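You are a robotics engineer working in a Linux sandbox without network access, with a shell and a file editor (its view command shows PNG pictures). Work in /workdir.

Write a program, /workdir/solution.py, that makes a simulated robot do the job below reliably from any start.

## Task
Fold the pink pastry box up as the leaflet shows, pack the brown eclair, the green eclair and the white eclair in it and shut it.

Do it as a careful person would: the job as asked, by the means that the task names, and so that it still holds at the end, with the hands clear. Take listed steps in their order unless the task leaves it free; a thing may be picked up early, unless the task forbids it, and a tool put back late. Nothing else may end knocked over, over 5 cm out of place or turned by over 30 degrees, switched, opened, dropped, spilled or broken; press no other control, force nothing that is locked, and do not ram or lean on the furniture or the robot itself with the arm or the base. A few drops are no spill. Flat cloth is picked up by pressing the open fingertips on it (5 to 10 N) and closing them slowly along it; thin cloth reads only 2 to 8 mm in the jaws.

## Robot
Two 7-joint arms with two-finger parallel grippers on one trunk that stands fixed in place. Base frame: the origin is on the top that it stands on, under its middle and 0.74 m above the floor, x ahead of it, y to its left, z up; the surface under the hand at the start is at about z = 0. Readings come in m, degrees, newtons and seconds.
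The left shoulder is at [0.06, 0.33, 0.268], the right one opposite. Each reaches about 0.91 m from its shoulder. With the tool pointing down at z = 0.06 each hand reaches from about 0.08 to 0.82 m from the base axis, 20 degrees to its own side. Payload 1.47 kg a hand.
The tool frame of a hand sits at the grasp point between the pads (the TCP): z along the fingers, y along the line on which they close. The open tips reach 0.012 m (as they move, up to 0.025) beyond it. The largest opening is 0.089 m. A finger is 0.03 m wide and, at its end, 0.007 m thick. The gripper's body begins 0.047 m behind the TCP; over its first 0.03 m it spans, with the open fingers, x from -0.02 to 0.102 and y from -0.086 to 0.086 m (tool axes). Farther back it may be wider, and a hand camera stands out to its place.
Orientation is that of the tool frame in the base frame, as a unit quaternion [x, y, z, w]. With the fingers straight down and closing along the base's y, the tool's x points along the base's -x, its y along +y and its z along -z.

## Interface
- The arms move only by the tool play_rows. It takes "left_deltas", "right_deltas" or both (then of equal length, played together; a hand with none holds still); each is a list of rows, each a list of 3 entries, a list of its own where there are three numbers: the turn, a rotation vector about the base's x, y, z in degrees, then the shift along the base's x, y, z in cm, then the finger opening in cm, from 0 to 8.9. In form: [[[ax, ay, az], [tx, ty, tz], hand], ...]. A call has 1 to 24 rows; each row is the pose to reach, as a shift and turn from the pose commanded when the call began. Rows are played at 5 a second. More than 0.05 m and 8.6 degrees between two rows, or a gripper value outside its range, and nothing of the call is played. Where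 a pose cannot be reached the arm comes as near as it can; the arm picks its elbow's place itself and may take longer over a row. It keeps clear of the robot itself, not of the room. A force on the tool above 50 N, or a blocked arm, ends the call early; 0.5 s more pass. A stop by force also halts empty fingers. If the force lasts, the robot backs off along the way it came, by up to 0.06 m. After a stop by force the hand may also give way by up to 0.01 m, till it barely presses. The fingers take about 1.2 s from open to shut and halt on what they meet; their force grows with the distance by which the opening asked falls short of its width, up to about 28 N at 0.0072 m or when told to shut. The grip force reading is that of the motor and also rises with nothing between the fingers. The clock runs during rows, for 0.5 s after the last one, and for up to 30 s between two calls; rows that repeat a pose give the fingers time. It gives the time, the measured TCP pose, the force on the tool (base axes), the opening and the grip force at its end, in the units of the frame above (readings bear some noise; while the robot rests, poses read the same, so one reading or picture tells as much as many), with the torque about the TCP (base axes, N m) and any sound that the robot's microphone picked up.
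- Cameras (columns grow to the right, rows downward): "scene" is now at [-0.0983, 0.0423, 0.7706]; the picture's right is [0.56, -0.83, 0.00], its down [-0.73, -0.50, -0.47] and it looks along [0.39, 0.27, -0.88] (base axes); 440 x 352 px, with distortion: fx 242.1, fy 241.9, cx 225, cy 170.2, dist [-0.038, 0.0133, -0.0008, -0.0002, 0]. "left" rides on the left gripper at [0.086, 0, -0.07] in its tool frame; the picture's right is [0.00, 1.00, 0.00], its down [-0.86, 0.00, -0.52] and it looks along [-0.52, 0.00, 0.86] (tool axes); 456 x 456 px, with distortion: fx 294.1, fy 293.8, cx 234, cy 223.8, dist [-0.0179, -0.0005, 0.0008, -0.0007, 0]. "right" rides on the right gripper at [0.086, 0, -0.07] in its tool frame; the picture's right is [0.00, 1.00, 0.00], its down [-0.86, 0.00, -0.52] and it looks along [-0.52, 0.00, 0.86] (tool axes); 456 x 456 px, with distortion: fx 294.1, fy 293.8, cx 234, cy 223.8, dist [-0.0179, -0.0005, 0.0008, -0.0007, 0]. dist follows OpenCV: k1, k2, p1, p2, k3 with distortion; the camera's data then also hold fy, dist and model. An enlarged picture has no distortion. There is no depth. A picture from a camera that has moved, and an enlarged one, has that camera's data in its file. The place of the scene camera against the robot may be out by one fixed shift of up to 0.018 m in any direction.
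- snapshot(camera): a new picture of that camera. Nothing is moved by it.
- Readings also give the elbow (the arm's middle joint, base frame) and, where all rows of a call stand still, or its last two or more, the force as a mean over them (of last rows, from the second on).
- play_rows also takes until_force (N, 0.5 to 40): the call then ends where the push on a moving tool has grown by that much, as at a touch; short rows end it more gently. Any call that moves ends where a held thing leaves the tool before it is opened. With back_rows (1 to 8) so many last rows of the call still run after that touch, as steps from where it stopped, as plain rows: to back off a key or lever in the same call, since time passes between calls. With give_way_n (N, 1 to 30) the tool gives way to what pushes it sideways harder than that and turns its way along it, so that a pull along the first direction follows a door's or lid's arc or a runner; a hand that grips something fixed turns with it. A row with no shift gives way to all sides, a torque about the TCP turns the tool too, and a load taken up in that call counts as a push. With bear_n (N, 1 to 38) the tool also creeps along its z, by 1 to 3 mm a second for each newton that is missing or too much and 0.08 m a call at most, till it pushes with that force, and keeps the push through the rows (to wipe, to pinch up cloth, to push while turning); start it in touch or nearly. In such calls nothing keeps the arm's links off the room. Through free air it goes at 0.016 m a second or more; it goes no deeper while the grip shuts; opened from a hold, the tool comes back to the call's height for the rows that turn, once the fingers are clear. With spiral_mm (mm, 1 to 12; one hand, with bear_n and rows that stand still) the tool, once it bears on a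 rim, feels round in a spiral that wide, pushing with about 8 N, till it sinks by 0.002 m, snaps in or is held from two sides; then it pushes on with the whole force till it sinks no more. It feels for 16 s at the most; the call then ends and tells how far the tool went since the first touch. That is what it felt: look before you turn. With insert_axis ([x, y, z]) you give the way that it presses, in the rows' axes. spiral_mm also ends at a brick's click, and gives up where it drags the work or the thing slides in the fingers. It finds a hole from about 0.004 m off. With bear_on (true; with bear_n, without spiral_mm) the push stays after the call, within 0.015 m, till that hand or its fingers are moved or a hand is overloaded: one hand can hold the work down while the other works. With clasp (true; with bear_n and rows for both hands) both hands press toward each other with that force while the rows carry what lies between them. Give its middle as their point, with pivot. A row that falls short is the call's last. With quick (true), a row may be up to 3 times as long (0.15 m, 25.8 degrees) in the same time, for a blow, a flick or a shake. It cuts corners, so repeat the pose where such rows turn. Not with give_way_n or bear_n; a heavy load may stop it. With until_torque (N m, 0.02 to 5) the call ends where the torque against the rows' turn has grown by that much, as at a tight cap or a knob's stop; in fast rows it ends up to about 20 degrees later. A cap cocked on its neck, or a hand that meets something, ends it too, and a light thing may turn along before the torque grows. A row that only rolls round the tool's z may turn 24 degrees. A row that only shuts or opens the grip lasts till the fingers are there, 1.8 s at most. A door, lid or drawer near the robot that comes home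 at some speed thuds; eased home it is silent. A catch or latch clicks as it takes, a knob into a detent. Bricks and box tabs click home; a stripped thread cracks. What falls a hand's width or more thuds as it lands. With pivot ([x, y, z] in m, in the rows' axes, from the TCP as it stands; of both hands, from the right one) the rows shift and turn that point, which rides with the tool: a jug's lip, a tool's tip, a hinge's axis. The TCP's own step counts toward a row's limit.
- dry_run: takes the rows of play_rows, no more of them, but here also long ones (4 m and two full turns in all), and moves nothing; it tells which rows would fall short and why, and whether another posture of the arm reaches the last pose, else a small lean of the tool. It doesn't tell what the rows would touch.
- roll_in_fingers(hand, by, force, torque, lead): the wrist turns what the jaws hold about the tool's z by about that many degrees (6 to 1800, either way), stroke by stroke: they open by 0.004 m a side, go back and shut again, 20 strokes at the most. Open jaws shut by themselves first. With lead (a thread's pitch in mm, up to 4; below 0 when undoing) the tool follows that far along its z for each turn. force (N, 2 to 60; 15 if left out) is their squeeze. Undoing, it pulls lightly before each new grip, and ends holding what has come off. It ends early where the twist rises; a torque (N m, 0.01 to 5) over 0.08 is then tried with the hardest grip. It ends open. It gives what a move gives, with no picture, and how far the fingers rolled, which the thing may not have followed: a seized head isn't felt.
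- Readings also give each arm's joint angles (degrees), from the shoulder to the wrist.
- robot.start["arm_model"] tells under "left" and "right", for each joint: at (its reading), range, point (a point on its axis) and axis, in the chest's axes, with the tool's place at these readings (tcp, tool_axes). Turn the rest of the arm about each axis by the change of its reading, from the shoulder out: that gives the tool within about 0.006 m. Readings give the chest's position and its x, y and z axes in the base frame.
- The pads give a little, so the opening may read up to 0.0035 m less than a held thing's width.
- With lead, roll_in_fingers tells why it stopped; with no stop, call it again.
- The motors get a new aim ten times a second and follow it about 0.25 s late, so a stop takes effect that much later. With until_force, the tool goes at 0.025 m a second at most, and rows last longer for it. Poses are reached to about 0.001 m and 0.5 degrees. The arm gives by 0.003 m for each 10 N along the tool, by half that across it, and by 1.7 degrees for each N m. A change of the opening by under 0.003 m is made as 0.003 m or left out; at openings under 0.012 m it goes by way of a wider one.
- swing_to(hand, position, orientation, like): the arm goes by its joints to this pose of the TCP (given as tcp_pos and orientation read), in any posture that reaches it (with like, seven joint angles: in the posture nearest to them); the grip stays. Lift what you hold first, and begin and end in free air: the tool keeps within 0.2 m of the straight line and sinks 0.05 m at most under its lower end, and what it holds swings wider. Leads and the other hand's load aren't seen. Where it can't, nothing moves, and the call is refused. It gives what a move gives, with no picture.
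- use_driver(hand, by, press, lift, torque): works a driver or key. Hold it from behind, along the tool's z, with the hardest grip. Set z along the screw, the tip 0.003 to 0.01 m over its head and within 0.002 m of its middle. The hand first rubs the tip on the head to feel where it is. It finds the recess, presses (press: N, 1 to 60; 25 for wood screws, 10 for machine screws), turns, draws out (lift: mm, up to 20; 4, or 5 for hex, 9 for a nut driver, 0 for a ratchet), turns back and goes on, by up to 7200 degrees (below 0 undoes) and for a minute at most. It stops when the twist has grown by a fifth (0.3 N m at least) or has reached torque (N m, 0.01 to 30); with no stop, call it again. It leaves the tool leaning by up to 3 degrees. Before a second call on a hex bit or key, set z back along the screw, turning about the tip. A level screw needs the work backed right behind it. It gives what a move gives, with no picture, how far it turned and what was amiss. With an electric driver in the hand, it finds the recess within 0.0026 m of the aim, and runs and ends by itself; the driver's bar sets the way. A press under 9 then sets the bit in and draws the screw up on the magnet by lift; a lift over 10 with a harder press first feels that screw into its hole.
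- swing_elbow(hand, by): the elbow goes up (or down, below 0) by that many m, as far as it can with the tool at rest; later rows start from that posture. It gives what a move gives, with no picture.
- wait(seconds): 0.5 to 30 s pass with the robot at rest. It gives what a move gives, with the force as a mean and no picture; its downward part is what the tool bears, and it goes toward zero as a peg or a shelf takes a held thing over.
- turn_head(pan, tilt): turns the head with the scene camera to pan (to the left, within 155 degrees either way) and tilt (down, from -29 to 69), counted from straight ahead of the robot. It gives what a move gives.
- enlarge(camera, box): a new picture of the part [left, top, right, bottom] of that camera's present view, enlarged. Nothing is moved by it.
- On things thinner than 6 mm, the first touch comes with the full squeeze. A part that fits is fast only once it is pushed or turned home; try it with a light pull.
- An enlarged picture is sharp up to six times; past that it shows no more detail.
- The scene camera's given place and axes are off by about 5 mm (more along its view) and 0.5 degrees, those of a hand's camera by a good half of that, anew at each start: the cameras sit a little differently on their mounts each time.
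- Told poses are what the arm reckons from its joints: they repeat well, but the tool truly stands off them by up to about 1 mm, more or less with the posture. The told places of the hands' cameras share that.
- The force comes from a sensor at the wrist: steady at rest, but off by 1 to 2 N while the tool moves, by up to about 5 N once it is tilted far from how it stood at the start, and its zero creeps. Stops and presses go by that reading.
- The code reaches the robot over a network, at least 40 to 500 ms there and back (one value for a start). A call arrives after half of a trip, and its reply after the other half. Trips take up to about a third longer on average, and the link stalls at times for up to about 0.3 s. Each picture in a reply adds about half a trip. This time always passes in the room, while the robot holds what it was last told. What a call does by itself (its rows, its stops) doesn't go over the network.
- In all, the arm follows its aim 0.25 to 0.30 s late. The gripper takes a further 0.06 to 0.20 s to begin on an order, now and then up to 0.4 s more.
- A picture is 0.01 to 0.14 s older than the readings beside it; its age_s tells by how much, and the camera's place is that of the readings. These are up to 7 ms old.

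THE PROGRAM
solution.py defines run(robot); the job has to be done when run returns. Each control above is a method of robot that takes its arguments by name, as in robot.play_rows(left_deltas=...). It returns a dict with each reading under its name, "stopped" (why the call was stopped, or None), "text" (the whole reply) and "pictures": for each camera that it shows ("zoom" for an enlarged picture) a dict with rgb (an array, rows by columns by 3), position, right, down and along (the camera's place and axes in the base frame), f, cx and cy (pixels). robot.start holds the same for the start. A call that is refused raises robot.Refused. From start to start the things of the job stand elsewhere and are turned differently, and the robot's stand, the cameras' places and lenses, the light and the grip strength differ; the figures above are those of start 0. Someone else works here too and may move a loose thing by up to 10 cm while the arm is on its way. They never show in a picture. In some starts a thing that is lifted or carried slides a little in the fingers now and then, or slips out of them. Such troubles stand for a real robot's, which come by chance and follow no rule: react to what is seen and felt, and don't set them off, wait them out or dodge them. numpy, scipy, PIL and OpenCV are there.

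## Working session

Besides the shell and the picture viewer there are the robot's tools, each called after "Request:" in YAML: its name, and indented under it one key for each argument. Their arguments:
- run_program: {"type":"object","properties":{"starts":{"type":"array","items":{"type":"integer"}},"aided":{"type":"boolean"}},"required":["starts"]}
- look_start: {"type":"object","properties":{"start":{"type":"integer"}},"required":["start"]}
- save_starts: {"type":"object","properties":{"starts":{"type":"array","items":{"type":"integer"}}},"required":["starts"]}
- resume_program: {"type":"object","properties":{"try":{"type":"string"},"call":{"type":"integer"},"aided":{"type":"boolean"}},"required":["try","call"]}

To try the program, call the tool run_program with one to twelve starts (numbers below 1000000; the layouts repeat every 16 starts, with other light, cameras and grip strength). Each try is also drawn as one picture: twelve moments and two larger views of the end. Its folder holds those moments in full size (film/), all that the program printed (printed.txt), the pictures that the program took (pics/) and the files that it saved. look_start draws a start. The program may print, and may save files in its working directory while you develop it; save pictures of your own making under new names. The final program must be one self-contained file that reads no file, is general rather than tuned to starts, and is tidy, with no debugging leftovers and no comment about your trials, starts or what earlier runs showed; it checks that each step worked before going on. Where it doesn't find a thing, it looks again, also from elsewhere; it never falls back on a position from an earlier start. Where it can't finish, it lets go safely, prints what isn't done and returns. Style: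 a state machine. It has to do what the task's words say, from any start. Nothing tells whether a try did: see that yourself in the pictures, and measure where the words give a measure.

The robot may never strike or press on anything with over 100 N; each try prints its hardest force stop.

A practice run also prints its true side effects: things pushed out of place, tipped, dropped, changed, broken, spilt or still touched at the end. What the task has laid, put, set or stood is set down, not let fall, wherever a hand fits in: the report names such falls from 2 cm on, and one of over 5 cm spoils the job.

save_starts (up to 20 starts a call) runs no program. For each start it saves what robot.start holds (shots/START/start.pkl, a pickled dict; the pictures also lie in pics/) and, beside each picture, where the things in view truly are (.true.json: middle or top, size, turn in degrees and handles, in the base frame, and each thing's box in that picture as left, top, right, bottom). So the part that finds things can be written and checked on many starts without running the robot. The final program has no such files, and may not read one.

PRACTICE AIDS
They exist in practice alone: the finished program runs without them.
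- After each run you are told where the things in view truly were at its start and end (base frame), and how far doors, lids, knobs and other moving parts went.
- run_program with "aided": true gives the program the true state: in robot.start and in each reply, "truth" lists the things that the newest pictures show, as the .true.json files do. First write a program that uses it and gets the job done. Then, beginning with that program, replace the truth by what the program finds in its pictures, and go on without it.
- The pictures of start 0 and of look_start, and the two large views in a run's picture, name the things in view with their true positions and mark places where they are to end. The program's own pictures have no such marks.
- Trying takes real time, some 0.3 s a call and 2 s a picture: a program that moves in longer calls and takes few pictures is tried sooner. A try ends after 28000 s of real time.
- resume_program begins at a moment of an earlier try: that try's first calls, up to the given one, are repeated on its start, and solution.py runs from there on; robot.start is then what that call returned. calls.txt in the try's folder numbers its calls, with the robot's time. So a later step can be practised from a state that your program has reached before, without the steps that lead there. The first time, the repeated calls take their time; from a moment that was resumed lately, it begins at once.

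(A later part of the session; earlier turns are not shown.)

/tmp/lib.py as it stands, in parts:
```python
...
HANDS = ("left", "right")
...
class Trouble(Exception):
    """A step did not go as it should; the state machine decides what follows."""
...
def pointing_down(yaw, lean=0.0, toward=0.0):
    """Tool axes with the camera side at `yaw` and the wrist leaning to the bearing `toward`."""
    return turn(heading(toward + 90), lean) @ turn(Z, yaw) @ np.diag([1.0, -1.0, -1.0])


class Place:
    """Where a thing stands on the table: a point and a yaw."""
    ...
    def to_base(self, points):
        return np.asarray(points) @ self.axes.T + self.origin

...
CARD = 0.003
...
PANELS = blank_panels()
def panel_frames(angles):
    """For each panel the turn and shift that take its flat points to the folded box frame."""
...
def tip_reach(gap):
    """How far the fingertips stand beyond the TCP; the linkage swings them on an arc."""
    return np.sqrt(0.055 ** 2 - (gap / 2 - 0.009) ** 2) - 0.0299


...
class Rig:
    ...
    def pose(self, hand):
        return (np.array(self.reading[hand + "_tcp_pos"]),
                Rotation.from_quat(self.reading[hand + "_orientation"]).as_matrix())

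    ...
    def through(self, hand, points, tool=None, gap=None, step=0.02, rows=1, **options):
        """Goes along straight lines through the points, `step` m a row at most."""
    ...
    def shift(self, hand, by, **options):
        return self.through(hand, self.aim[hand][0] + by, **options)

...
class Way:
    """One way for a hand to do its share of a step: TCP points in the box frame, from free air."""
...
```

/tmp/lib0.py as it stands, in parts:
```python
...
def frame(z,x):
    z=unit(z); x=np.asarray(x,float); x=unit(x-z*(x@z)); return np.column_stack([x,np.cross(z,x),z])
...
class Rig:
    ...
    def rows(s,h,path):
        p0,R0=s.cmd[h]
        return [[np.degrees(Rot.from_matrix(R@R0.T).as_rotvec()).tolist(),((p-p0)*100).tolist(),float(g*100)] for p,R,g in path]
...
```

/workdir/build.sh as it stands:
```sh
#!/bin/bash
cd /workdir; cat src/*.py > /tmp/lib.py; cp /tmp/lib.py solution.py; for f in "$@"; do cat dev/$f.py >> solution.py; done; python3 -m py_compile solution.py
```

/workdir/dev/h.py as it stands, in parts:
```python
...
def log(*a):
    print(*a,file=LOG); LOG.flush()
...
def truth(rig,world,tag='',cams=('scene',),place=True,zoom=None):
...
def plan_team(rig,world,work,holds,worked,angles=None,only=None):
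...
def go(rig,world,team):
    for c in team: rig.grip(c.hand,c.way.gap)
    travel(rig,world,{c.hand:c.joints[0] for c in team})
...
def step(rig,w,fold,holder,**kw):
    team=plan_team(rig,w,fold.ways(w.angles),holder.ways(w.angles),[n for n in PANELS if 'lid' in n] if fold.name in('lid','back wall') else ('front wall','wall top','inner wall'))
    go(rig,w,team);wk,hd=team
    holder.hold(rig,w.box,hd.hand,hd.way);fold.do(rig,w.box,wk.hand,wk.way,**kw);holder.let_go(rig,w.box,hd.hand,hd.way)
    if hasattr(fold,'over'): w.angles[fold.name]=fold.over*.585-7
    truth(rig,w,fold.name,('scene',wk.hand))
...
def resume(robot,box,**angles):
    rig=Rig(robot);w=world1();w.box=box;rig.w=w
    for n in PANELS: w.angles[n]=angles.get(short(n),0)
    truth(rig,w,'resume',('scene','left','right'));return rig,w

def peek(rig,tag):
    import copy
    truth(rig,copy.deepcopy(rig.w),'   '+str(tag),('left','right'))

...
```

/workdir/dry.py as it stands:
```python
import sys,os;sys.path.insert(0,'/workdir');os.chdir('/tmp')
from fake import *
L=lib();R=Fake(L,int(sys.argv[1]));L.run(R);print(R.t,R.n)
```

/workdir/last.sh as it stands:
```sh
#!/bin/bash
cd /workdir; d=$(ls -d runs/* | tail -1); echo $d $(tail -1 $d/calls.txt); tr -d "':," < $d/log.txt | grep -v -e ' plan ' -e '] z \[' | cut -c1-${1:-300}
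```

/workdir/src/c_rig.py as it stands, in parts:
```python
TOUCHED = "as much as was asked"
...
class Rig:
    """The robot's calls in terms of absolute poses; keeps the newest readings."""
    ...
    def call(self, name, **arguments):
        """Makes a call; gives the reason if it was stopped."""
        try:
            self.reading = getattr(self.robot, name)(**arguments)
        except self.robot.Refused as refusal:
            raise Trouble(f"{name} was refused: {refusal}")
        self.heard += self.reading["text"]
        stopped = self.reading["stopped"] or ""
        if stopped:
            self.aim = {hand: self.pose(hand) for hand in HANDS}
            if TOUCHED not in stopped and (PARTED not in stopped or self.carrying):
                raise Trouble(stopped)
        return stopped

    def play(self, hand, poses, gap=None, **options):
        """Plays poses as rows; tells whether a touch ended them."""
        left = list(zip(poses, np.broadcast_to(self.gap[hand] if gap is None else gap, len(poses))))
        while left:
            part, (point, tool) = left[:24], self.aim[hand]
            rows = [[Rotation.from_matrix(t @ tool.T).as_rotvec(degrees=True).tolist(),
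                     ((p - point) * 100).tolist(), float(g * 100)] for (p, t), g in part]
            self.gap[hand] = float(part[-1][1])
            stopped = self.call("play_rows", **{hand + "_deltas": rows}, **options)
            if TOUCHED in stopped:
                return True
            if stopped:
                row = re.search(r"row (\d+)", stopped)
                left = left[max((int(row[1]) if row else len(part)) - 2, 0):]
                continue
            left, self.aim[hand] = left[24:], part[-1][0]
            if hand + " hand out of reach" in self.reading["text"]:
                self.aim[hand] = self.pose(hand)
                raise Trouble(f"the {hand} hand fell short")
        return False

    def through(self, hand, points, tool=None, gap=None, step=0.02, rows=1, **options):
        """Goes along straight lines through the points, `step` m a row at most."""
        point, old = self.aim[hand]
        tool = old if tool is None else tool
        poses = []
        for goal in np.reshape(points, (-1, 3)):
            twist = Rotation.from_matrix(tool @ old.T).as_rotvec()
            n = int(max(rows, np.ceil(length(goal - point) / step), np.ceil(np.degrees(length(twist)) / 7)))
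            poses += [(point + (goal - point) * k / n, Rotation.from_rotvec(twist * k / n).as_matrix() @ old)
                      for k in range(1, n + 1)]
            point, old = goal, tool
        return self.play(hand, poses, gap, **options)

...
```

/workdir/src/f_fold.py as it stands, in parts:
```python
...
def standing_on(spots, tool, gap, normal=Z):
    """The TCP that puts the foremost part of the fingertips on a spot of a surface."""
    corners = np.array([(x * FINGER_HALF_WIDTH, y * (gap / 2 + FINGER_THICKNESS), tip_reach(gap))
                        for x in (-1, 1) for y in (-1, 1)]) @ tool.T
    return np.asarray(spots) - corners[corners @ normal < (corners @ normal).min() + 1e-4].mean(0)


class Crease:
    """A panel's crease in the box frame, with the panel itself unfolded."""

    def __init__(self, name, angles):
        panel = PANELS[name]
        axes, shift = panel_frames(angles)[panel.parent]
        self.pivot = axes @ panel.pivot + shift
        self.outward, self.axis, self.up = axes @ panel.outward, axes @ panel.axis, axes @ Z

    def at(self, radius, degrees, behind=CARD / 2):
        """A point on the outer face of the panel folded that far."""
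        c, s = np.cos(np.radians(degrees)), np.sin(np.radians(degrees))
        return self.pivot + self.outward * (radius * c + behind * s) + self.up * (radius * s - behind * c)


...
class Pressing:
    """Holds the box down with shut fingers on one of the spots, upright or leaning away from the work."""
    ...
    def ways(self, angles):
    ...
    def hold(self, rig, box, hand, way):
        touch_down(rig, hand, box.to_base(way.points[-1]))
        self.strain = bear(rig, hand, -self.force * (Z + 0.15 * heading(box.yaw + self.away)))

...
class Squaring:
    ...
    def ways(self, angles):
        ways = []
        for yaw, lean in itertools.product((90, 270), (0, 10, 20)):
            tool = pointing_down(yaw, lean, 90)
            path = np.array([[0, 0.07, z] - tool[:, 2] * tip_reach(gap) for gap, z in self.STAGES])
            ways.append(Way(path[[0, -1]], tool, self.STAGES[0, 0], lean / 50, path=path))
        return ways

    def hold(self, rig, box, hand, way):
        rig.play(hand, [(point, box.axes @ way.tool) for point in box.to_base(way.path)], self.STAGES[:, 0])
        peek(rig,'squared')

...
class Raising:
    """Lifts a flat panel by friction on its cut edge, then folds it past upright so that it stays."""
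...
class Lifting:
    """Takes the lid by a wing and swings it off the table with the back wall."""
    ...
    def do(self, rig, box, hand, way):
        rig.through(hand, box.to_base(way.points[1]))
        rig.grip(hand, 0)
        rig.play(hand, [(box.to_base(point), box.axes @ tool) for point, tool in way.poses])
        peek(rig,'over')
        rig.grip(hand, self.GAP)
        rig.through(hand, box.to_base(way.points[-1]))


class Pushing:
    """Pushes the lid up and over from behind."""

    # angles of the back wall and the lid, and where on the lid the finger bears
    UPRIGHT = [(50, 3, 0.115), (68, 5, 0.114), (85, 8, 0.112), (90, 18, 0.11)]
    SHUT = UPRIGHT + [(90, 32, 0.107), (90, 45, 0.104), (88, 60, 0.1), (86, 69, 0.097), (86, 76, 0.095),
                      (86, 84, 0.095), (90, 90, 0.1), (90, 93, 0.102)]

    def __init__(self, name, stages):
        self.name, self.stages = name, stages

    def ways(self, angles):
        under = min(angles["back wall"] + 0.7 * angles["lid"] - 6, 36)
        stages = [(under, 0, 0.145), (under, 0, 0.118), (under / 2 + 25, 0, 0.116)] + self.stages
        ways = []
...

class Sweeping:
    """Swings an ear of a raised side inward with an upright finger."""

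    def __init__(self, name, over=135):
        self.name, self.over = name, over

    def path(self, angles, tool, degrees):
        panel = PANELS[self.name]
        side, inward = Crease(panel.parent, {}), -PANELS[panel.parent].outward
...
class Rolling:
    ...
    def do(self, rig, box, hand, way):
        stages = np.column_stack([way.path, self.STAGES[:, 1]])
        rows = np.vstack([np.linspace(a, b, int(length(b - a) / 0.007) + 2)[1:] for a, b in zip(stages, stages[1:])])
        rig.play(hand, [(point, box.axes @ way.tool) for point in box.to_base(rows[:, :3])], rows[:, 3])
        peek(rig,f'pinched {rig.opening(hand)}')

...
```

```bash
cd /workdir && ./last.sh | grep -v edge
```

```text
runs/045_start1 338 591.8 s play_rows
resume t 470.7 272 -18 2.5 {wt 81 iw 98 lf 97 ls 89 lbe 79 llw 96 rs 89 rbe 80 rlw 96} FL -2 -2 -2 FR 0 0 0
   over t 506.7 272 -18 2.4 {fw 90 wt 77 iw 102 bw 59 lbe 87 rfe 90 rbe 87 rlw 98} FL -2 0 -5 FR 0 0 20
back wall t 513.9 272 -18 2.1 {bw 17 lbe 80 rbe 81 rlw 94} FL 0 -1 -1 FR 0 0 0
   4 t 538.2 272 -19 2.1 tilt 1 {bw 64 l 10 lfe 90 lbe 87 rbe 87} FL 0 1 0 FR 1 -1 14
   5 t 540.6 272 -19 2.1 tilt 1 {bw 83 lbe 89 rbe 89} FL 0 1 0 FR 1 -1 14
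   6 t 542.6 272 -18 2.1 {bw 90 l 17 lbe 90 rbe 90} FL 0 2 1 FR 1 0 14
back wall t 551.0 271 -18 2.1 {bw 39 l 3 lbe 84 rbe 84} FL 0 0 0 FR -1 0 0
   4 t 574.1 272 -33 2.7 {l 7 rbe 88} FL 0 1 1 FR 0 0 14
   5 t 576.5 272 -18 2.1 {bw 83 l 10} FL 0 1 0 FR 0 0 15
   6 t 578.5 272 -19 2.2 {bw 90 l 16 lbe 90 rbe 90} FL 0 1 1 FR 0 0 14
   7 t 580.6 271 -18 2.2 {l 31} FL 0 2 1 FR 0 0 14
   8 t 582.6 271 -18 2.2 {l 44} FL 0 1 2 FR 0 0 14
   9 t 584.5 271 -18 2.2 {l 56} FL 0 2 1 FR 0 0 14
   10 t 586.3 271 -18 2.1 {l 63 lf 101} FL -4 7 20 FR 0 0 13
   11 t 587.9 271 -18 2.1 {l 70 lf 104} FL 0 0 2 FR 0 0 15
   12 t 589.8 271 -18 2.1 {l 78 lf 106} FL 0 2 3 FR 0 0 15
  NOTE stops so far  1 the hardest at 59 N
TROUBLE stopped in row 2 (left hand) the force on the tool passed its limit at 59 N (the readings are from after the stop); the commanded pose is now the measured one [main1042 step1000 do835 through368 play344]
```

```bash
cd /workdir && grep -e ' 551\.' runs/045_start1/calls.txt | tr '\n' ';'; cat > dev/t3.py <<'E'
def main(robot):
    rig,w=resume(robot,Place(.271,-.018,2.1),rs=89,ls=89,lfe=90,rfe=90,lbe=80,rbe=80,fw=90,iw=90,wt=90,llw=96,rlw=96,lf=97,bw=39,l=3)
    top=Pressing([(0,-.066,.055)],-90,15,(35,50))
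    P=Pushing('lid',Pushing.SHUT)
    wk,hd=plan_team(rig,w,P.ways(w.angles),top.ways(w.angles),[n for n in PANELS if 'lid' in n])
    go(rig,w,[wk,hd]);box=w.box
    top.hold(rig,box,hd.hand,hd.way)
    rig.through(wk.hand,box.to_base(wk.way.path[:9]),step=.012);peek(rig,'45')
    p=hd.way.points[-1]+.003*Z
    rig.through(hd.hand,[rig.aim[hd.hand][0]-top.strain,box.to_base(p),box.to_base(p-.02*Y)],rows=2);peek(rig,'free')
    t=rig.through(wk.hand,box.to_base(wk.way.path[9:12]),step=.003,until_force=3);peek(rig,f'down {t}')
    ax,sh=panel_frames({'back wall':90,'lid':70,'lid flap':108})['lid flap'];n=-ax[:,2]
    q=standing_on(ax@(PANELS['lid flap'].pivot-CARD/2*Z)+sh,hd.way.tool,0,n)
    tuck=p+Y*((q-p)@n/n[1]);log('tuck',tuck-p)
    rig.through(hd.hand,box.to_base(tuck),step=.004);peek(rig,'tucked')
    rig.through(wk.hand,box.to_base(wk.way.path[11]),step=.003);peek(rig,'76')
    rig.through(hd.hand,box.to_base([p-.02*Y,hd.way.points[0]]))
    for k in (12,13,14):
        rig.through(wk.hand,box.to_base(wk.way.path[k]),step=.004);peek(rig,k)
    rig.through(wk.hand,box.to_base(wk.way.points[-1]),step=.005);peek(rig,'off')
    rig.shift(wk.hand,.06*Z);rig.robot.wait(seconds=10);truth(rig,w,'end',('scene','left','right'))
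E
./build.sh h t3 && python3 dry.py 1; grep -e tuck -e TROU /tmp/log.txt | cut -c1-200
```

```text
298 551.0 s play_rows;299 551.3 s snapshot;300 551.6 s snapshot;42.12250000000004 46
tuck [0.     0.0033 0.    ]
   tucked t 29.6 271 -18 2.1 {} FL 0 0 0 FR 0 0 0
```

Request:
resume_program:
  try: "045_start1"
  call: 300
  aided: true

```text
start 1: the program ran to its end; ended at 594 s after 30 calls; force stops 1, the hardest at 62 N; side effects: sus box lid is still touched; picture: runs/046_start1/film.png
truly, at the start (base frame, m): pink pastry box middle [0.204, -0.129, 0.002], turned -20.0 degrees; eclair middle [0.161, -0.476, 0.017], turned -180.0 degrees; pink pastry box inside top [0.205, -0.128, 0.003], turned -20.0 degrees; eclair middle [0.095, -0.48, 0.017], turned -177.0 degrees; eclair middle [0.029, -0.484, 0.017], turned -174.0 degrees; pink pastry box right back ear middle [0.332, -0.075, 0.002], turned to 0.0 degrees (shut 90.0, open 0.0); pink pastry box right lid wing middle [0.354, 0.016, 0.002], turned to 0.0 degrees (shut 90.0, open 0.0); pink pastry box right side middle [0.301, -0.164, 0.002], turned to -0.0 degrees (shut 90.0, open 0.0); pink pastry box lid middle [0.267, 0.044, 0.002], turned to 0.0 degrees (shut 90.0, open 0.0); pink pastry box back wall middle [0.236, -0.04, 0.002], turned to -0.0 degrees (shut 90.0, open 0.0); pink pastry box lid flap middle [0.296, 0.124, 0.002], turned to 0.0 degrees (shut 90.0, open 0.0); pink pastry box right front ear middle [0.268, -0.253, 0.002], turned to -0.0 degrees (shut 90.0, open 0.0); eclair tray middle [0.095, -0.48, 0.005], turned -177.0 degrees; pink pastry box left lid wing middle [0.182, 0.078, 0.002], turned to 0.0 degrees (shut 90.0, open 0.0); pink pastry box front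 wall middle [0.172, -0.219, 0.002], turned to -0.0 degrees (shut 90.0, open 0.0); pink pastry box left back ear middle [0.14, -0.006, 0.002], turned to 0.0 degrees (shut 90.0, open 0.0)
truly, at the end (base frame, m): pink pastry box middle [0.276, -0.053, 0.002], turned 2.0 degrees; eclair middle [0.029, -0.484, 0.017], turned -174.0 degrees; pink pastry box lid middle [0.276, -0.045, 0.074], turned to 70.4 degrees (shut 90.0, open 0.0); pink pastry box lid flap middle [0.278, -0.11, 0.074], turned to 96.6 degrees (shut 90.0, open 0.0); pink pastry box left lid wing middle [0.207, -0.057, 0.057], turned to 96.4 degrees (shut 90.0, open 0.0); pink pastry box right lid wing middle [0.347, -0.052, 0.057], turned to 93.9 degrees (shut 90.0, open 0.0); pink pastry box back wall middle [0.274, 0.016, 0.027], turned to 90.4 degrees (shut 90.0, open 0.0); pink pastry box wall top middle [0.279, -0.119, 0.053], turned to 85.2 degrees (shut 90.0, open 0.0); pink pastry box left side middle [0.199, -0.056, 0.027], turned to 88.8 degrees (shut 90.0, open 0.0); pink pastry box inner wall middle [0.279, -0.115, 0.028], turned to 94.0 degrees (shut 90.0, open 0.0); pink pastry box right side middle [0.353, -0.05, 0.027], turned to 88.8 degrees (shut 90.0, open 0.0); pink pastry box front wall middle [0.279, -0.122, 0.027], turned to 89.4 degrees (shut 90.0, open 0.0); pink pastry box right front ear middle [0.327, -0.117, 0.028], turned to 89.6 degrees (shut 90.0, open 0.0)
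truly, parts that move: pink pastry box right back ear turns from 90 (shut) to 0 (open) degrees: 0 at the start, 0 to 90.1 on the way, 89.9 at the end; pink pastry box right lid wing turns from 90 (shut) to 0 (open) degrees: 0 at the start, 0 to 98.3 on the way, 93.9 at the end; pink pastry box right side turns from 90 (shut) to 0 (open) degrees: -0 at the start, -0 to 88.8 on the way, 88.8 at the end; pink pastry box lid turns from 90 (shut) to 0 (open) degrees: 0 at the start, 0 to 70.4 on the way, 70.4 at the end; pink pastry box back wall turns from 90 (shut) to 0 (open) degrees: -0 at the start, -0 to 90.5 on the way, 90.4 at the end; pink pastry box lid flap turns from 90 (shut) to 0 (open) degrees: 0 at the start, 0 to 126.1 on the way, 96.6 at the end; pink pastry box right front ear turns from 90 (shut) to 0 (open) degrees: -0 at the start, -0 to 90.1 on the way, 89.6 at the end; pink pastry box left lid wing turns from 90 (shut) to 0 (open) degrees: 0 at the start, 0 to 96.5 on the way, 96.4 at the end
```

```bash
cd /workdir && ./last.sh | grep -v edge
```

```text
runs/046_start1 330 594.2 s play_rows
resume t 551.6 272 -18 2.2 {fw 90 wt 77 iw 102 l 3 lf 97 ls 89 lfe 90 lbe 84 llw 96 rs 89 rlw 94} FL 0 0 0 FR 0 0 0
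   45 t 575.4 271 -18 2.1 {bw 90 l 44 lbe 90 rfe 90 rbe 90} FL -1 1 1 FR 0 0 14
   free t 578.0 271 -19 2.2 {} FL 0 1 1 FR 0 0 0
   down False t 582.9 272 -35 1.5 {l 66} FL 0 0 2 FR 0 0 1
tuck [0.     0.0033 0.    ]
   tucked t 585.5 273 -29 1.5 {l 68 lf 126} FL 0 2 1 FR -1 -1 0
   76 t 587.1 272 -29 1.4 {} FL 0 2 1 FR -1 0 0
   12 t 591.8 273 -44 2.1 {l 70 lf 97} FL -3 5 15 FR -1 0 0
  NOTE stops so far  1 the hardest at 62 N
TROUBLE stopped in row 5 (left hand) the force on the tool passed its limit at 62 N (the readings are from after the stop); the commanded pose is now the measured one [main1052 through368 play344]
```

```bash
cd /workdir && python3 - <<'E'
s=open('src/f_fold.py').read()
s=s.replace('''(90, 45, 0.104), (88, 60, 0.1), (86, 69, 0.097), (86, 76, 0.095),
                      (86, 84, 0.095), (90, 90, 0.1), (90, 93, 0.102)]''','''(90, 45, 0.102), (90, 58, 0.098), (90, 67, 0.098), (90, 76, 0.098),
                      (90, 84, 0.098), (90, 90, 0.098), (90, 92, 0.098)]''')
open('src/f_fold.py','w').write(s)
s=open('dev/t3.py').read()
s=s.replace("path[:9]","path[:10]").replace("path[9:12]","path[10]")
a=s.index("    ax,sh=");b=s.index("    rig.through(hd.hand,box.to_base(tuck)")
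s=s[:a]+'''    ax,sh=panel_frames({'back wall':90,'lid':67,'lid flap':114})['lid flap']
    tuck=standing_on(ax@(PANELS['lid flap'].pivot+.022*Y-CARD/2*Z)+sh,hd.way.tool,0,-ax[:,2]);log('tuck',tuck-p);p=tuck
    rig.through(hd.hand,box.to_base(tuck-.02*Y))
'''+s[b:]
s=s.replace("step=.004);peek(rig,k)","step=.004,until_force=20);peek(rig,k)")
open('dev/t3.py','w').write(s)
E
./build.sh h t3 && python3 dry.py 1; grep -e tuck -e TROU /tmp/log.txt | cut -c1-200
```

```text
41.02250000000003 47
tuck [0.0004 0.0073 0.0163]
   tucked t 29.7 271 -18 2.1 {} FL 0 0 0 FR 0 0 0
```

Request:
resume_program:
  try: "045_start1"
  call: 300
  aided: true

```text
start 1: the program ran to its end; ended at 613 s after 44 calls; force stops 0; side effects: sus box lid is still touched; picture: runs/047_start1/film.png
truly, at the start (base frame, m): pink pastry box middle [0.204, -0.129, 0.002], turned -20.0 degrees; eclair middle [0.161, -0.476, 0.017], turned -180.0 degrees; pink pastry box inside top [0.205, -0.128, 0.003], turned -20.0 degrees; eclair middle [0.095, -0.48, 0.017], turned -177.0 degrees; eclair middle [0.029, -0.484, 0.017], turned -174.0 degrees; pink pastry box right back ear middle [0.332, -0.075, 0.002], turned to 0.0 degrees (shut 90.0, open 0.0); pink pastry box right lid wing middle [0.354, 0.016, 0.002], turned to 0.0 degrees (shut 90.0, open 0.0); pink pastry box right side middle [0.301, -0.164, 0.002], turned to -0.0 degrees (shut 90.0, open 0.0); pink pastry box lid middle [0.267, 0.044, 0.002], turned to 0.0 degrees (shut 90.0, open 0.0); pink pastry box back wall middle [0.236, -0.04, 0.002], turned to -0.0 degrees (shut 90.0, open 0.0); pink pastry box lid flap middle [0.296, 0.124, 0.002], turned to 0.0 degrees (shut 90.0, open 0.0); pink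 pastry box right front ear middle [0.268, -0.253, 0.002], turned to -0.0 degrees (shut 90.0, open 0.0); eclair tray middle [0.095, -0.48, 0.005], turned -177.0 degrees; pink pastry box left lid wing middle [0.182, 0.078, 0.002], turned to 0.0 degrees (shut 90.0, open 0.0); pink pastry box front wall middle [0.172, -0.219, 0.002], turned to -0.0 degrees (shut 90.0, open 0.0); pink pastry box left back ear middle [0.14, -0.006, 0.002], turned to 0.0 degrees (shut 90.0, open 0.0)
truly, at the end (base frame, m): pink pastry box middle [0.273, -0.026, 0.002], turned 1.0 degrees; eclair middle [0.161, -0.476, 0.017], turned -180.0 degrees; pink pastry box inside top [0.273, -0.024, 0.003], turned 1.0 degrees; eclair middle [0.095, -0.48, 0.017], turned -177.0 degrees; eclair middle [0.029, -0.484, 0.017], turned -174.0 degrees; pink pastry box lid flap middle [0.274, -0.046, 0.128], turned to 96.5 degrees (shut 90.0, open 0.0); pink pastry box lid middle [0.273, 0.011, 0.098], turned to 57.0 degrees (shut 90.0, open 0.0); pink pastry box right lid wing middle [0.344, -0.003, 0.087], turned to 93.9 degrees (shut 90.0, open 0.0); pink pastry box left lid wing middle [0.203, -0.006, 0.087], turned to 96.3 degrees (shut 90.0, open 0.0); pink pastry box wall top middle [0.275, -0.092, 0.053], turned to 77.2 degrees (shut 90.0, open 0.0); pink pastry box right front ear middle [0.322, -0.091, 0.027], turned to 89.6 degrees (shut 90.0, open 0.0); pink pastry box right back ear middle [0.32, 0.042, 0.027], turned to 88.6 degrees (shut 90.0, open 0.0); pink pastry box back wall middle [0.272, 0.049, 0.026], turned to 76.4 degrees (shut 90.0, open 0.0); pink pastry box right side middle [0.35, -0.024, 0.027], turned to 89.3 degrees (shut 90.0, open 0.0); pink pastry box front wall middle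 [0.275, -0.095, 0.027], turned to 89.6 degrees (shut 90.0, open 0.0); pink pastry box inner wall middle [0.275, -0.088, 0.029], turned to 101.8 degrees (shut 90.0, open 0.0)
truly, parts that move: pink pastry box right back ear turns from 90 (shut) to 0 (open) degrees: 0 at the start, 0 to 90 on the way, 88.6 at the end; pink pastry box right lid wing turns from 90 (shut) to 0 (open) degrees: 0 at the start, 0 to 93.9 on the way, 93.9 at the end; pink pastry box right side turns from 90 (shut) to 0 (open) degrees: -0 at the start, -0 to 89.3 on the way, 89.3 at the end; pink pastry box lid turns from 90 (shut) to 0 (open) degrees: 0 at the start, 0 to 90.7 on the way, 57 at the end; pink pastry box back wall turns from 90 (shut) to 0 (open) degrees: -0 at the start, -0 to 90.5 on the way, 76.4 at the end; pink pastry box lid flap turns from 90 (shut) to 0 (open) degrees: 0 at the start, 0 to 140.2 on the way, 96.5 at the end; pink pastry box right front ear turns from 90 (shut) to 0 (open) degrees: -0 at the start, -0 to 90.3 on the way, 89.6 at the end; pink pastry box left lid wing turns from 90 (shut) to 0 (open) degrees: 0 at the start, 0 to 96.5 on the way, 96.3 at the end
```

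```bash
cd /workdir && ./last.sh | grep -v edge
```

```text
runs/047_start1 344 612.4 s snapshot
resume t 551.6 272 -18 2.2 {fw 90 wt 77 iw 102 l 3 lf 97 ls 89 lfe 90 lbe 84 llw 96 rs 89 rlw 94} FL 0 0 0 FR 0 0 0
   45 t 575.7 271 -18 2.2 {bw 90 l 57 lbe 90 rfe 90 rbe 90} FL 0 1 1 FR 0 0 14
   free t 578.3 271 -18 2.2 {} FL 0 1 1 FR 0 0 0
   down False t 581.0 271 -23 2.0 {l 65} FL 0 1 2 FR 0 0 0
tuck [0.0004 0.0073 0.0163]
   tucked t 584.6 271 -23 2.1 {lf 120} FL 0 2 1 FR -1 -1 0
   76 t 587.2 271 -23 2.1 {l 70 lf 140} FL -2 9 18 FR 1 -6 -12
   12 t 591.8 271 -24 1.9 {l 82 lf 97} FL 0 1 2 FR 0 1 0
   13 t 593.9 271 -25 1.8 {l 89} FL 0 1 2 FR 0 1 0
   14 t 595.5 271 -25 1.8 {l 91} FL 0 0 2 FR 0 0 0
   off t 598.7 273 -23 2.0 {bw 86 l 76} FL 0 0 1 FR 0 1 0
end t 600.8 273 -26 1.1 {bw 76 l 57 rbe 89} FL 0 0 1 FR -1 1 0
```

```bash
cd /workdir && grep -e ' 595\.' -e ' 596\.' runs/047_start1/calls.txt | tr '\n' ';'; cp dev/t3.py dev/t7.py; cat > dev/t3.py <<'E'
def main(robot):
    rig,w=resume(robot,Place(.271,-.025,1.8),rs=89,ls=89,lfe=90,rfe=90,lbe=80,rbe=80,fw=90,iw=90,wt=90,llw=96,rlw=96,lf=97,bw=90,l=90)
    h='left'
    rig.shift(h,-.012*Y,step=.004);peek(rig,'fwd')
    for k in range(3):
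        t=rig.shift(h,-.012*Z,step=.002,until_force=8);peek(rig,f'press {t} {rig.pose(h)[0][2]}')
    rig.robot.wait(seconds=5)
    for k in range(3):
        rig.shift(h,.015*Z,step=.003);peek(rig,'up')
E
./build.sh h t3 && python3 dry.py 1
```

```text
334 595.5 s play_rows;335 595.7 s snapshot;336 596.0 s snapshot;10.899999999999997 25
```

Request:
resume_program:
  try: "047_start1"
  call: 336
  aided: true

```text
start 1: the program ran to its end; ended at 619 s after 25 calls; force stops 0; side effects: sus box lid is still touched; picture: runs/048_start1/film.png
truly, at the start (base frame, m): pink pastry box middle [0.204, -0.129, 0.002], turned -20.0 degrees; eclair middle [0.161, -0.476, 0.017], turned -180.0 degrees; pink pastry box inside top [0.205, -0.128, 0.003], turned -20.0 degrees; eclair middle [0.095, -0.48, 0.017], turned -177.0 degrees; eclair middle [0.029, -0.484, 0.017], turned -174.0 degrees; pink pastry box right back ear middle [0.332, -0.075, 0.002], turned to 0.0 degrees (shut 90.0, open 0.0); pink pastry box right lid wing middle [0.354, 0.016, 0.002], turned to 0.0 degrees (shut 90.0, open 0.0); pink pastry box right side middle [0.301, -0.164, 0.002], turned to -0.0 degrees (shut 90.0, open 0.0); pink pastry box lid middle [0.267, 0.044, 0.002], turned to 0.0 degrees (shut 90.0, open 0.0); pink pastry box back wall middle [0.236, -0.04, 0.002], turned to -0.0 degrees (shut 90.0, open 0.0); pink pastry box lid flap middle [0.296, 0.124, 0.002], turned to 0.0 degrees (shut 90.0, open 0.0); pink pastry box right front ear middle [0.268, -0.253, 0.002], turned to -0.0 degrees (shut 90.0, open 0.0); eclair tray middle [0.095, -0.48, 0.005], turned -177.0 degrees; pink pastry box left lid wing middle [0.182, 0.078, 0.002], turned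 to 0.0 degrees (shut 90.0, open 0.0); pink pastry box front wall middle [0.172, -0.219, 0.002], turned to -0.0 degrees (shut 90.0, open 0.0); pink pastry box left back ear middle [0.14, -0.006, 0.002], turned to 0.0 degrees (shut 90.0, open 0.0)
truly, at the end (base frame, m): pink pastry box middle [0.271, -0.033, 0.002], turned 2.0 degrees; eclair middle [0.161, -0.476, 0.017], turned -180.0 degrees; eclair middle [0.095, -0.48, 0.017], turned -177.0 degrees; eclair middle [0.029, -0.484, 0.017], turned -174.0 degrees; pink pastry box lid middle [0.271, -0.02, 0.075], turned to 73.8 degrees (shut 90.0, open 0.0); pink pastry box lid flap middle [0.273, -0.085, 0.077], turned to 96.5 degrees (shut 90.0, open 0.0); pink pastry box wall top middle [0.273, -0.099, 0.053], turned to 77.2 degrees (shut 90.0, open 0.0); pink pastry box left lid wing middle [0.201, -0.032, 0.058], turned to 96.4 degrees (shut 90.0, open 0.0); pink pastry box right lid wing middle [0.342, -0.027, 0.058], turned to 93.8 degrees (shut 90.0, open 0.0); pink pastry box inner wall middle [0.273, -0.095, 0.029], turned to 101.8 degrees (shut 90.0, open 0.0); pink pastry box front wall middle [0.274, -0.102, 0.027], turned to 89.6 degrees (shut 90.0, open 0.0); pink pastry box right front ear middle [0.321, -0.097, 0.027], turned to 89.6 degrees (shut 90.0, open 0.0); pink pastry box left side middle [0.195, -0.036, 0.027], turned to 89.6 degrees (shut 90.0, open 0.0); pink pastry box right side middle [0.348, -0.031, 0.027], turned to 89.6 degrees (shut 90.0, open 0.0); pink pastry box back wall middle [0.269, 0.038, 0.027], turned to 85.4 degrees (shut 90.0, open 0.0)
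truly, parts that move: pink pastry box right back ear turns from 90 (shut) to 0 (open) degrees: 0 at the start, 0 to 84.5 on the way, 84.5 at the end; pink pastry box right lid wing turns from 90 (shut) to 0 (open) degrees: 0 at the start, 0 to 93.9 on the way, 93.8 at the end; pink pastry box right side turns from 90 (shut) to 0 (open) degrees: -0 at the start, -0 to 89.6 on the way, 89.6 at the end; pink pastry box lid turns from 90 (shut) to 0 (open) degrees: 0 at the start, 0 to 92.7 on the way, 73.8 at the end; pink pastry box back wall turns from 90 (shut) to 0 (open) degrees: -0 at the start, -0 to 90.5 on the way, 85.4 at the end; pink pastry box lid flap turns from 90 (shut) to 0 (open) degrees: 0 at the start, 0 to 140.2 on the way, 96.5 at the end; pink pastry box right front ear turns from 90 (shut) to 0 (open) degrees: -0 at the start, -0 to 89.6 on the way, 89.6 at the end; pink pastry box left lid wing turns from 90 (shut) to 0 (open) degrees: 0 at the start, 0 to 96.5 on the way, 96.4 at the end
```

```bash
cd /workdir && ./last.sh | grep -v edge
```

```text
runs/048_start1 361 618.6 s snapshot
resume t 596.0 271 -25 1.8 {fw 90 wt 77 iw 102 bw 90 l 91 lf 97 ls 89 lfe 90 llw 96 rs 89 rfe 90 rlw 94} FL 0 0 2 FR 0 1 0
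   fwd t 598.5 271 -33 1.9 {} FL 0 1 1 FR 0 1 0
   press True 0.0737 t 600.9 271 -33 1.9 {l 93} FL -1 1 4 FR -1 1 0
   press True 0.0735 t 602.9 271 -33 1.9 {} FL -1 1 4 FR 0 1 0
   press True 0.0735 t 605.1 271 -33 1.9 {} FL 0 1 5 FR 0 1 0
   up t 613.2 271 -33 2.0 {bw 89 l 86} FL 0 1 1 FR 0 1 0
   up t 615.6 271 -33 2.0 {bw 86 l 81} FL 0 1 1 FR 0 1 0
   up t 618.1 271 -33 1.9 {bw 85 l 74} FL 0 0 1 FR 0 1 0
```

```bash
cd /workdir && grep -e ' 328\.' -e ' 329\.' runs/043_start1/calls.txt | tr '\n' ';'
python3 - <<'E'
s=open('src/c_rig.py').read()
a=s.index('    def play(');b=s.index('    def through(')
s=s[:a]+'''    def play(self, tracks, **options):
        """Plays each hand's track of (point, tool, gap) as rows; tells whether a touch ended them."""
        done, count = 0, len(next(iter(tracks.values())))
        while done < count:
            parts = {hand: track[done:done + 24] for hand, track in tracks.items()}
            for hand, part in parts.items():
                point, tool = self.aim[hand]
                options[hand + "_deltas"] = [[Rotation.from_matrix(t @ tool.T).as_rotvec(degrees=True).tolist(),
                                              ((p - point) * 100).tolist(), float(g * 100)] for p, t, g in part]
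                self.aim[hand], self.gap[hand] = part[-1][:2], float(part[-1][2])
            stopped = self.call("play_rows", **options)
            if TOUCHED in stopped:
                return True
            if any(hand + " hand out of reach" in self.reading["text"] for hand in tracks):
                self.aim.update({hand: self.pose(hand) for hand in tracks})
                raise Trouble("a hand fell short")
            row = re.search(r"row (\\d+)", stopped)
            done += max(int(row[1]) - 2, 0) if row else 24
        return False

'''+s[b:]
s=s.replace('''        tool = old if tool is None else tool
        poses = []''','''        tool = old if tool is None else tool
        gap = self.gap[hand] if gap is None else gap
        track = []''').replace('''poses += [(point + (goal - point) * k / n, Rotation.from_rotvec(twist * k / n).as_matrix() @ old)''','''track += [(point + (goal - point) * k / n, Rotation.from_rotvec(twist * k / n).as_matrix() @ old, gap)''').replace("return self.play(hand, poses, gap, **options)","return self.play({hand: track}, **options)")
s=s.replace('''        except self.robot.Refused as refusal:
''','''        except self.robot.Refused as refusal:
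            self.aim = {hand: self.pose(hand) for hand in HANDS}
''')
open('src/c_rig.py','w').write(s)
s=open('src/f_fold.py').read()
s=s.replace("rig.play(hand, [(point, box.axes @ way.tool) for point in box.to_base(way.path)], self.STAGES[:, 0])","rig.play({hand: track(box, way.path, way.tool, self.STAGES[:, 0])})")
s=s.replace("rig.play(hand, [(box.to_base(point), box.axes @ tool) for point, tool in way.poses])","rig.play({hand: track(box, *zip(*way.poses), 0.0)})")
s=s.replace("rig.play(hand, [(point, box.axes @ way.tool) for point in box.to_base(rows[:, :3])], rows[:, 3])","rig.play({hand: track(box, rows[:, :3], way.tool, rows[:, 3])})")
s=s.replace('''class Crease:''','''def track(box, points, tools, gaps):
    """Rows for Rig.play from poses in the box frame."""
    count = len(points)
    return list(zip(box.to_base(points), box.axes @ np.broadcast_to(tools, (count, 3, 3)), np.broadcast_to(gaps, count)))


class Crease:''')
a=s.index('class Pushing');b=s.index('class Sweeping')
s=s[:a]+'''def on_panel(name, angles, radius, tool):
    """The TCP that puts shut fingertips on the middle line of a panel's outer face."""
    axes, shift = panel_frames(angles)[name]
    return standing_on(axes @ (PANELS[name].pivot + radius * Y - CARD / 2 * Z) + shift, tool, 0, -axes[:, 2])


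class Pushing:
    """Gets under the end of the lid and pushes the back wall upright."""

    name = "back wall"
    # angles of the back wall and the lid, and where on the lid the finger bears
    STAGES = [(50, 3, 0.115), (68, 5, 0.114), (85, 8, 0.112), (90, 18, 0.11)]

    def tools(self):
        return [pointing_down(*choice) for choice in itertools.product(range(0, 360, 90), (20, 35, 48), (55, 90, 125))]

    def paths(self, angles):
        under = min(angles["back wall"] + 0.7 * angles["lid"] - 6, 36)
        stages = [(under, 0, 0.145), (under, 0, 0.118), (under / 2 + 25, 0, 0.116)] + self.STAGES
        for tool in self.tools():
            path = np.array([on_panel("lid", {"back wall": back, "lid": lid}, radius, tool) for back, lid, radius in stages])
            wedge = under + np.degrees(np.arctan2(-tool[1, 2], -tool[2, 2]))
            if wedge > 42 and path[1, 2] > standing_on(0.002 * Z, tool, 0)[2]:
                yield tool, path

    def ways(self, angles):
        return [Way([path[0] - 0.06 * tool[:, 2], *path[::2], path[3] - 0.05 * tool[:, 2]], tool, 0.0, abs(tool[0, 2]), path=path)
                for tool, path in self.paths(angles)]

    def do(self, rig, box, hand, way):
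        rig.through(hand, box.to_base([*way.path, *way.path[:2:-1], way.points[-1]]), step=0.012)


class Shutting(Pushing):
    """Pushes the lid over, then spans its crease: one finger presses, the other backs the box."""

    name = "lid"
    STAGES = Pushing.STAGES + [(90, 32, 0.102), (90, 45, 0.094), (90, 57, 0.084)]
    GAP = 0.085

    def tools(self):
        return [pointing_down(yaw, 33, 90) for yaw in (0, 180)]

    def astride(self, tool, lid):
        across = np.cross(X, tool[:, 2]) * self.GAP / 2
        ahead = 2 * across[1] - CARD
        height = (CARD / 2 + ahead * np.cos(np.radians(lid))) / np.sin(np.radians(lid))
        return Crease("lid", {"back wall": 90}).pivot - ahead * Y + height * Z + across - tool[:, 2] * tip_reach(self.GAP)

    def ways(self, angles):
        return [Way([path[0] - 0.06 * tool[:, 2], *path[::2], *(self.astride(tool, lid) for lid in (64, 92, 55))],
                    tool, 0.0, path=path) for tool, path in self.paths(angles)]


class Tucking(Pressing):
    """Holds the front wall down while the lid comes over, then bends the flap in behind it."""

    # angles of the lid and the flap
    BEND = [(64, flap) for flap in (30, 45, 60, 72, 84, 95, 105)]
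    LEAD = [(lid, 105) for lid in (66, 68, 70, 72, 74, 75)]

    def __init__(self):
        super().__init__([(0, -0.066, 0.055)], -90, 15)

    def on_flap(self, tool, lid, flap):
        """As near to the flap's edge as the front wall lets the finger come."""
        for radius in np.arange(0.032, 0.016, -0.001):
            point = on_panel("lid flap", {"back wall": 90, "lid": lid, "lid flap": flap}, radius, tool)
            if point[2] > standing_on(0.057 * Z, tool, 0)[2]:
                return point
        return None

    def ways(self, angles):
        ways = []
        for yaw, lean, toward in itertools.product((0, 180), (35, 45), (-90, -100, -80)):
            tool = pointing_down(yaw, lean, toward)
            point = standing_on(self.spots[0], tool, 0)
            path = [self.on_flap(tool, *stage) for stage in self.BEND + self.LEAD]
            if path[-1] is not None:
                ways.append(Way([point - 0.07 * tool[:, 2], point], tool, 0.0, abs(toward + 90) / 30, path=np.array(path)))
        return ways


'''+s[b:]
open('src/f_fold.py','w').write(s)
s=open('dev/h.py').read()
s+='''
def shut(rig,w):
    S,T=Shutting(),Tucking()
    wk,hd=plan_team(rig,w,S.ways(w.angles),T.ways(w.angles),[n for n in PANELS if 'lid' in n])
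    go(rig,w,[wk,hd]);box=w.box;tool=wk.way.tool
    T.hold(rig,box,hd.hand,hd.way)
    rig.through(wk.hand,box.to_base(wk.way.path),step=.012);peek(rig,'57')
    rig.play({wk.hand:track(box,np.linspace(wk.way.path[-1],S.astride(tool,57),9)[1:],tool,np.linspace(0,S.GAP,9)[1:])});peek(rig,'astride')
    p=hd.way.points[-1]+.003*Z;path=hd.way.path;n=len(T.BEND)
    rig.through(hd.hand,[rig.aim[hd.hand][0]-T.strain,*box.to_base([p,p-.04*Y,(p-.04*Y)*[1,1,0]+path[0]*Z+.01*Z])],rows=2)
    rig.through(wk.hand,box.to_base(S.astride(tool,64)),step=.004);peek(rig,'64')
    rig.through(hd.hand,box.to_base(path[:n]),step=.008);peek(rig,'bent')
    rig.play({wk.hand:track(box,[S.astride(tool,l) for l,_ in T.LEAD],tool,S.GAP),hd.hand:track(box,path[n:],hd.way.tool,0)},until_force=15);peek(rig,'led')
    rig.through(hd.hand,box.to_base([path[-1]-.02*Y,hd.way.points[0]]));peek(rig,'left')
    t=rig.through(wk.hand,box.to_base(S.astride(tool,93)),step=.003,until_force=15);peek(rig,f'home {t}')
    rig.through(wk.hand,box.to_base([S.astride(tool,88)+.003*Y,wk.way.points[-1]+.003*Y]),step=.005);peek(rig,'off')
    rig.robot.wait(seconds=30);truth(rig,w,'end',('scene','left','right'))
'''
open('dev/h.py','w').write(s)
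E
cat > dev/t3.py <<'E'
def main(robot):
    rig,w=resume(robot,Place(.271,-.018,2.5),rs=89,ls=89,lfe=90,rfe=90,lbe=80,rbe=80,fw=90,iw=90,wt=90)
    dry='truth' not in robot.start
    step(rig,w,Raising('left lid wing',166,(.0145,)),Pressing([(.03,.17),(.03,.22)],0,34))
    step(rig,w,Raising('right lid wing',166,(-.0145,)),Pressing([(-.02,.17),(-.02,.22)],180,34))
    step(rig,w,Raising('lid flap',100,(0,)),Pressing([(0,.14),(0,.16)],-90,34))
    step(rig,w,Lifting(),Pressing([(-.02,-.03),(.02,-.03)],-90,20))
    if dry: w.angles['back wall']=17
    step(rig,w,Pushing(),Pressing([(0,-.066,.055)],-90,15,(35,50)))
    if dry: w.angles['back wall']=40
    shut(rig,w)
E
./build.sh h t3 && python3 dry.py 1; grep -e plan -e TROU /tmp/log.txt | tail -3| cut -c1-200
```

```text
176 328.1 s play_rows;177 328.3 s snapshot;178 328.6 s snapshot;179 329.0 s snapshot;196.34665177606337 138
  plan right 0 0 inf
  plan left 7 131 1.96
  plan right 0 0 inf
```

Request:
resume_program:
  try: "043_start1"
  call: 179
  aided: true

```text
start 1: the program ran to its end; ended at 594 s after 134 calls; force stops 0; side effects: none; picture: runs/049_start1/film.png
truly, at the start (base frame, m): pink pastry box middle [0.204, -0.129, 0.002], turned -20.0 degrees; eclair middle [0.161, -0.476, 0.017], turned -180.0 degrees; pink pastry box inside top [0.205, -0.128, 0.003], turned -20.0 degrees; eclair middle [0.095, -0.48, 0.017], turned -177.0 degrees; eclair middle [0.029, -0.484, 0.017], turned -174.0 degrees; pink pastry box right back ear middle [0.332, -0.075, 0.002], turned to 0.0 degrees (shut 90.0, open 0.0); pink pastry box right lid wing middle [0.354, 0.016, 0.002], turned to 0.0 degrees (shut 90.0, open 0.0); pink pastry box right side middle [0.301, -0.164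, 0.002], turned to -0.0 degrees (shut 90.0, open 0.0); pink pastry box lid middle [0.267, 0.044, 0.002], turned to 0.0 degrees (shut 90.0, open 0.0); pink pastry box back wall middle [0.236, -0.04, 0.002], turned to -0.0 degrees (shut 90.0, open 0.0); pink pastry box lid flap middle [0.296, 0.124, 0.002], turned to 0.0 degrees (shut 90.0, open 0.0); pink pastry box right front ear middle [0.268, -0.253, 0.002], turned to -0.0 degrees (shut 90.0, open 0.0); eclair tray middle [0.095, -0.48, 0.005], turned -177.0 degrees; pink pastry box left lid wing middle [0.182, 0.078, 0.002], turned to 0.0 degrees (shut 90.0, open 0.0); pink pastry box front wall middle [0.172, -0.219, 0.002], turned to -0.0 degrees (shut 90.0, open 0.0); pink pastry box left back ear middle [0.14, -0.006, 0.002], turned to 0.0 degrees (shut 90.0, open 0.0)
truly, at the end (base frame, m): pink pastry box middle [0.258, -0.176, 0.002], turned 5.0 degrees; pink pastry box inside top [0.258, -0.174, 0.003], turned 5.0 degrees; eclair middle [0.029, -0.484, 0.017], turned -174.0 degrees; pink pastry box wall top middle [0.263, -0.242, 0.053], turned to 81.6 degrees (shut 90.0, open 0.0); pink pastry box right back ear middle [0.301, -0.102, 0.028], turned to 80.6 degrees (shut 90.0, open 0.0); pink pastry box left back ear middle [0.204, -0.109, 0.028], turned to 80.1 degrees (shut 90.0, open 0.0); pink pastry box back wall middle [0.25, -0.081, 0.004], turned to 6.4 degrees (shut 90.0, open 0.0); pink pastry box lid middle [0.245, -0.008, 0.05], turned to 35.2 degrees (shut 90.0, open 0.0); pink pastry box inner wall middle [0.263, -0.238, 0.028], turned to 97.5 degrees (shut 90.0, open 0.0); pink pastry box front wall middle [0.263, -0.245, 0.027], turned to 89.5 degrees (shut 90.0, open 0.0); pink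 pastry box right lid wing middle [0.318, -0.013, 0.066], turned to 87.0 degrees (shut 90.0, open 0.0); pink pastry box left lid wing middle [0.172, -0.025, 0.066], turned to 85.7 degrees (shut 90.0, open 0.0); pink pastry box left front ear middle [0.216, -0.245, 0.028], turned to 89.6 degrees (shut 90.0, open 0.0); pink pastry box right front ear middle [0.311, -0.238, 0.028], turned to 89.6 degrees (shut 90.0, open 0.0); pink pastry box right side middle [0.335, -0.17, 0.027], turned to 88.9 degrees (shut 90.0, open 0.0); pink pastry box lid flap middle [0.241, 0.034, 0.112], turned to 63.8 degrees (shut 90.0, open 0.0)
truly, parts that move: pink pastry box right back ear turns from 90 (shut) to 0 (open) degrees: 0 at the start, 0 to 93.6 on the way, 80.6 at the end; pink pastry box right lid wing turns from 90 (shut) to 0 (open) degrees: 0 at the start, 0 to 163.2 on the way, 87 at the end; pink pastry box right side turns from 90 (shut) to 0 (open) degrees: -0 at the start, -0 to 90.6 on the way, 88.9 at the end; pink pastry box lid turns from 90 (shut) to 0 (open) degrees: 0 at the start, -0.4 to 101.1 on the way, 35.2 at the end; pink pastry box back wall turns from 90 (shut) to 0 (open) degrees: -0 at the start, -0.9 to 56.8 on the way, 6.4 at the end; pink pastry box lid flap turns from 90 (shut) to 0 (open) degrees: 0 at the start, -0.1 to 93.8 on the way, 63.8 at the end; pink pastry box right front ear turns from 90 (shut) to 0 (open) degrees: -0 at the start, -0 to 125.3 on the way, 89.6 at the end; pink pastry box left lid wing turns from 90 (shut) to 0 (open) degrees: 0 at the start, 0 to 162 on the way, 85.7 at the end
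```

```bash
cd /workdir && ./last.sh | grep -v edge
```

```text
runs/049_start1 313 593.9 s snapshot
resume t 328.8 271 -19 1.5 {fw 90 wt 81 iw 98 ls 89 lfe 90 lbe 79 rs 89 rfe 90 rbe 80} FL -3 -2 -3 FR 0 0 0
   over t 371.7 273 -19 2.0 {llw 162} FL 9 -1 30 FR -2 0 3
left lid wing t 378.1 273 -19 2.0 {llw 86} FL 2 0 1 FR 0 0 0
   over t 406.8 272 -19 2.7 {rlw 163} FL 2 -1 2 FR -8 1 33
right lid wing t 414.0 273 -20 2.7 {rlw 87} FL 0 -1 -1 FR 0 0 0
   over t 438.8 273 -19 2.7 {} FL 1 0 0 FR 0 -3 35
lid flap t 445.0 272 -21 2.7 {} FL 1 0 0 FR 0 0 0
   over t 471.9 272 -22 1.9 tilt 1 {wt 77 iw 102 bw 57 l 4 lbe 86 rbe 87 rlw 97} FL 0 0 -4 FR 1 0 20
back wall t 478.1 271 -22 2.0 {bw 14 l 0 lbe 80 rbe 81 rlw 87} FL 0 -1 -1 FR 0 0 0
back wall t 509.5 257 -140 4.9 {wt 80 iw 99 bw 19 l 9 lf 1} FL 0 0 0 FR -1 0 0
   57 t 538.2 257 -144 4.6 {fw 90 wt 82 iw 97 l 101 lf 94 lbe 94 rbe 94} FL -2 1 6 FR 0 -5 12
   astride t 541.3 258 -150 4.7 {bw 6 l 49 lbe 80 rbe 81} FL -2 0 -1 FR 0 -4 16
   64 t 545.9 258 -178 4.5 tilt 2 {fw 90 l 42} FL -2 0 -1 FR -1 0 1
   bent t 549.9 258 -178 4.5 tilt 2 {} FL -2 0 -1 FR -1 0 1
   led t 552.5 258 -176 4.6 tilt 6 {} FL -2 0 -1 FR 0 0 1
   left t 554.8 259 -178 4.6 tilt 3 {l 39} FL -2 0 -1 FR -1 0 0
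   home False t 557.8 258 -177 4.6 tilt 6 {l 30 lf 64} FL -2 0 2 FR -1 0 0
   off t 561.6 258 -176 4.5 {l 35} FL -2 0 -1 FR -1 0 0
end t 561.6 258 -176 4.5 {} FL -2 0 -1 FR -1 0 0
```

```bash
cd /workdir && grep -e edge -e 'z \[' runs/049_start1/log.txt | sed -n '7,13p' | cut -c1-140; grep -e edge -e 'z \[' runs/043_start1/log.txt | tail -5 | head -3 | cut -c1-140; grep -e ' 41[45]\.' runs/049_start1/calls.txt | tr '\n' ';'
```

```text
   left [-113.   48.  117.  159.  -35.   74.  132.] z [-0.34  0.   -0.94] x [0. 1. 0.] 0.77 1.2
   right [ 35.  34.  56. 113. 118. -51.   4.] z [ 0.3   0.17 -0.94] x [ 0.5  -0.87  0.  ] 0.57 1.2
   edge error [-0.2368  5.0344 -0.4707]
   left [ -9. -27.  23. 170.  73.  44.  44.] z [ 0.11 -0.57 -0.81] x [ 0.08  0.82 -0.57] 1.68 1.6
   right [-13.  47. 102. 153. 101. -63.  68.] z [ 0.3   0.17 -0.94] x [-0.22 -0.94 -0.24] 0.63 1.6
   left [-98.  29.  79. 147.   4.  64. -12.] z [-0.43 -0.61 -0.67] x [ 0.89 -0.16 -0.43] 0.96 0.3
   right [-22.  34.  92. 126. 141. -61.  44.] z [ 0.  0. -1.] x [-0.71 -0.71  0.  ] 0.2 0.3
   right [ 41.  66.  53.  56. -28.  81. -12.] z [-0.34  0.   -0.94] x [0. 1. 0.] 1.65 1.7
   left [ -60.   16.  139.  155.  -47.   65. -124.] z [ 0.5   0.29 -0.82] x [-0.5   0.87  0.  ] 0.88 1.7
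   edge error [-0.0329  0.7952 -0.3707]
221 414.0 s play_rows;222 414.2 s snapshot;223 414.6 s snapshot;
```

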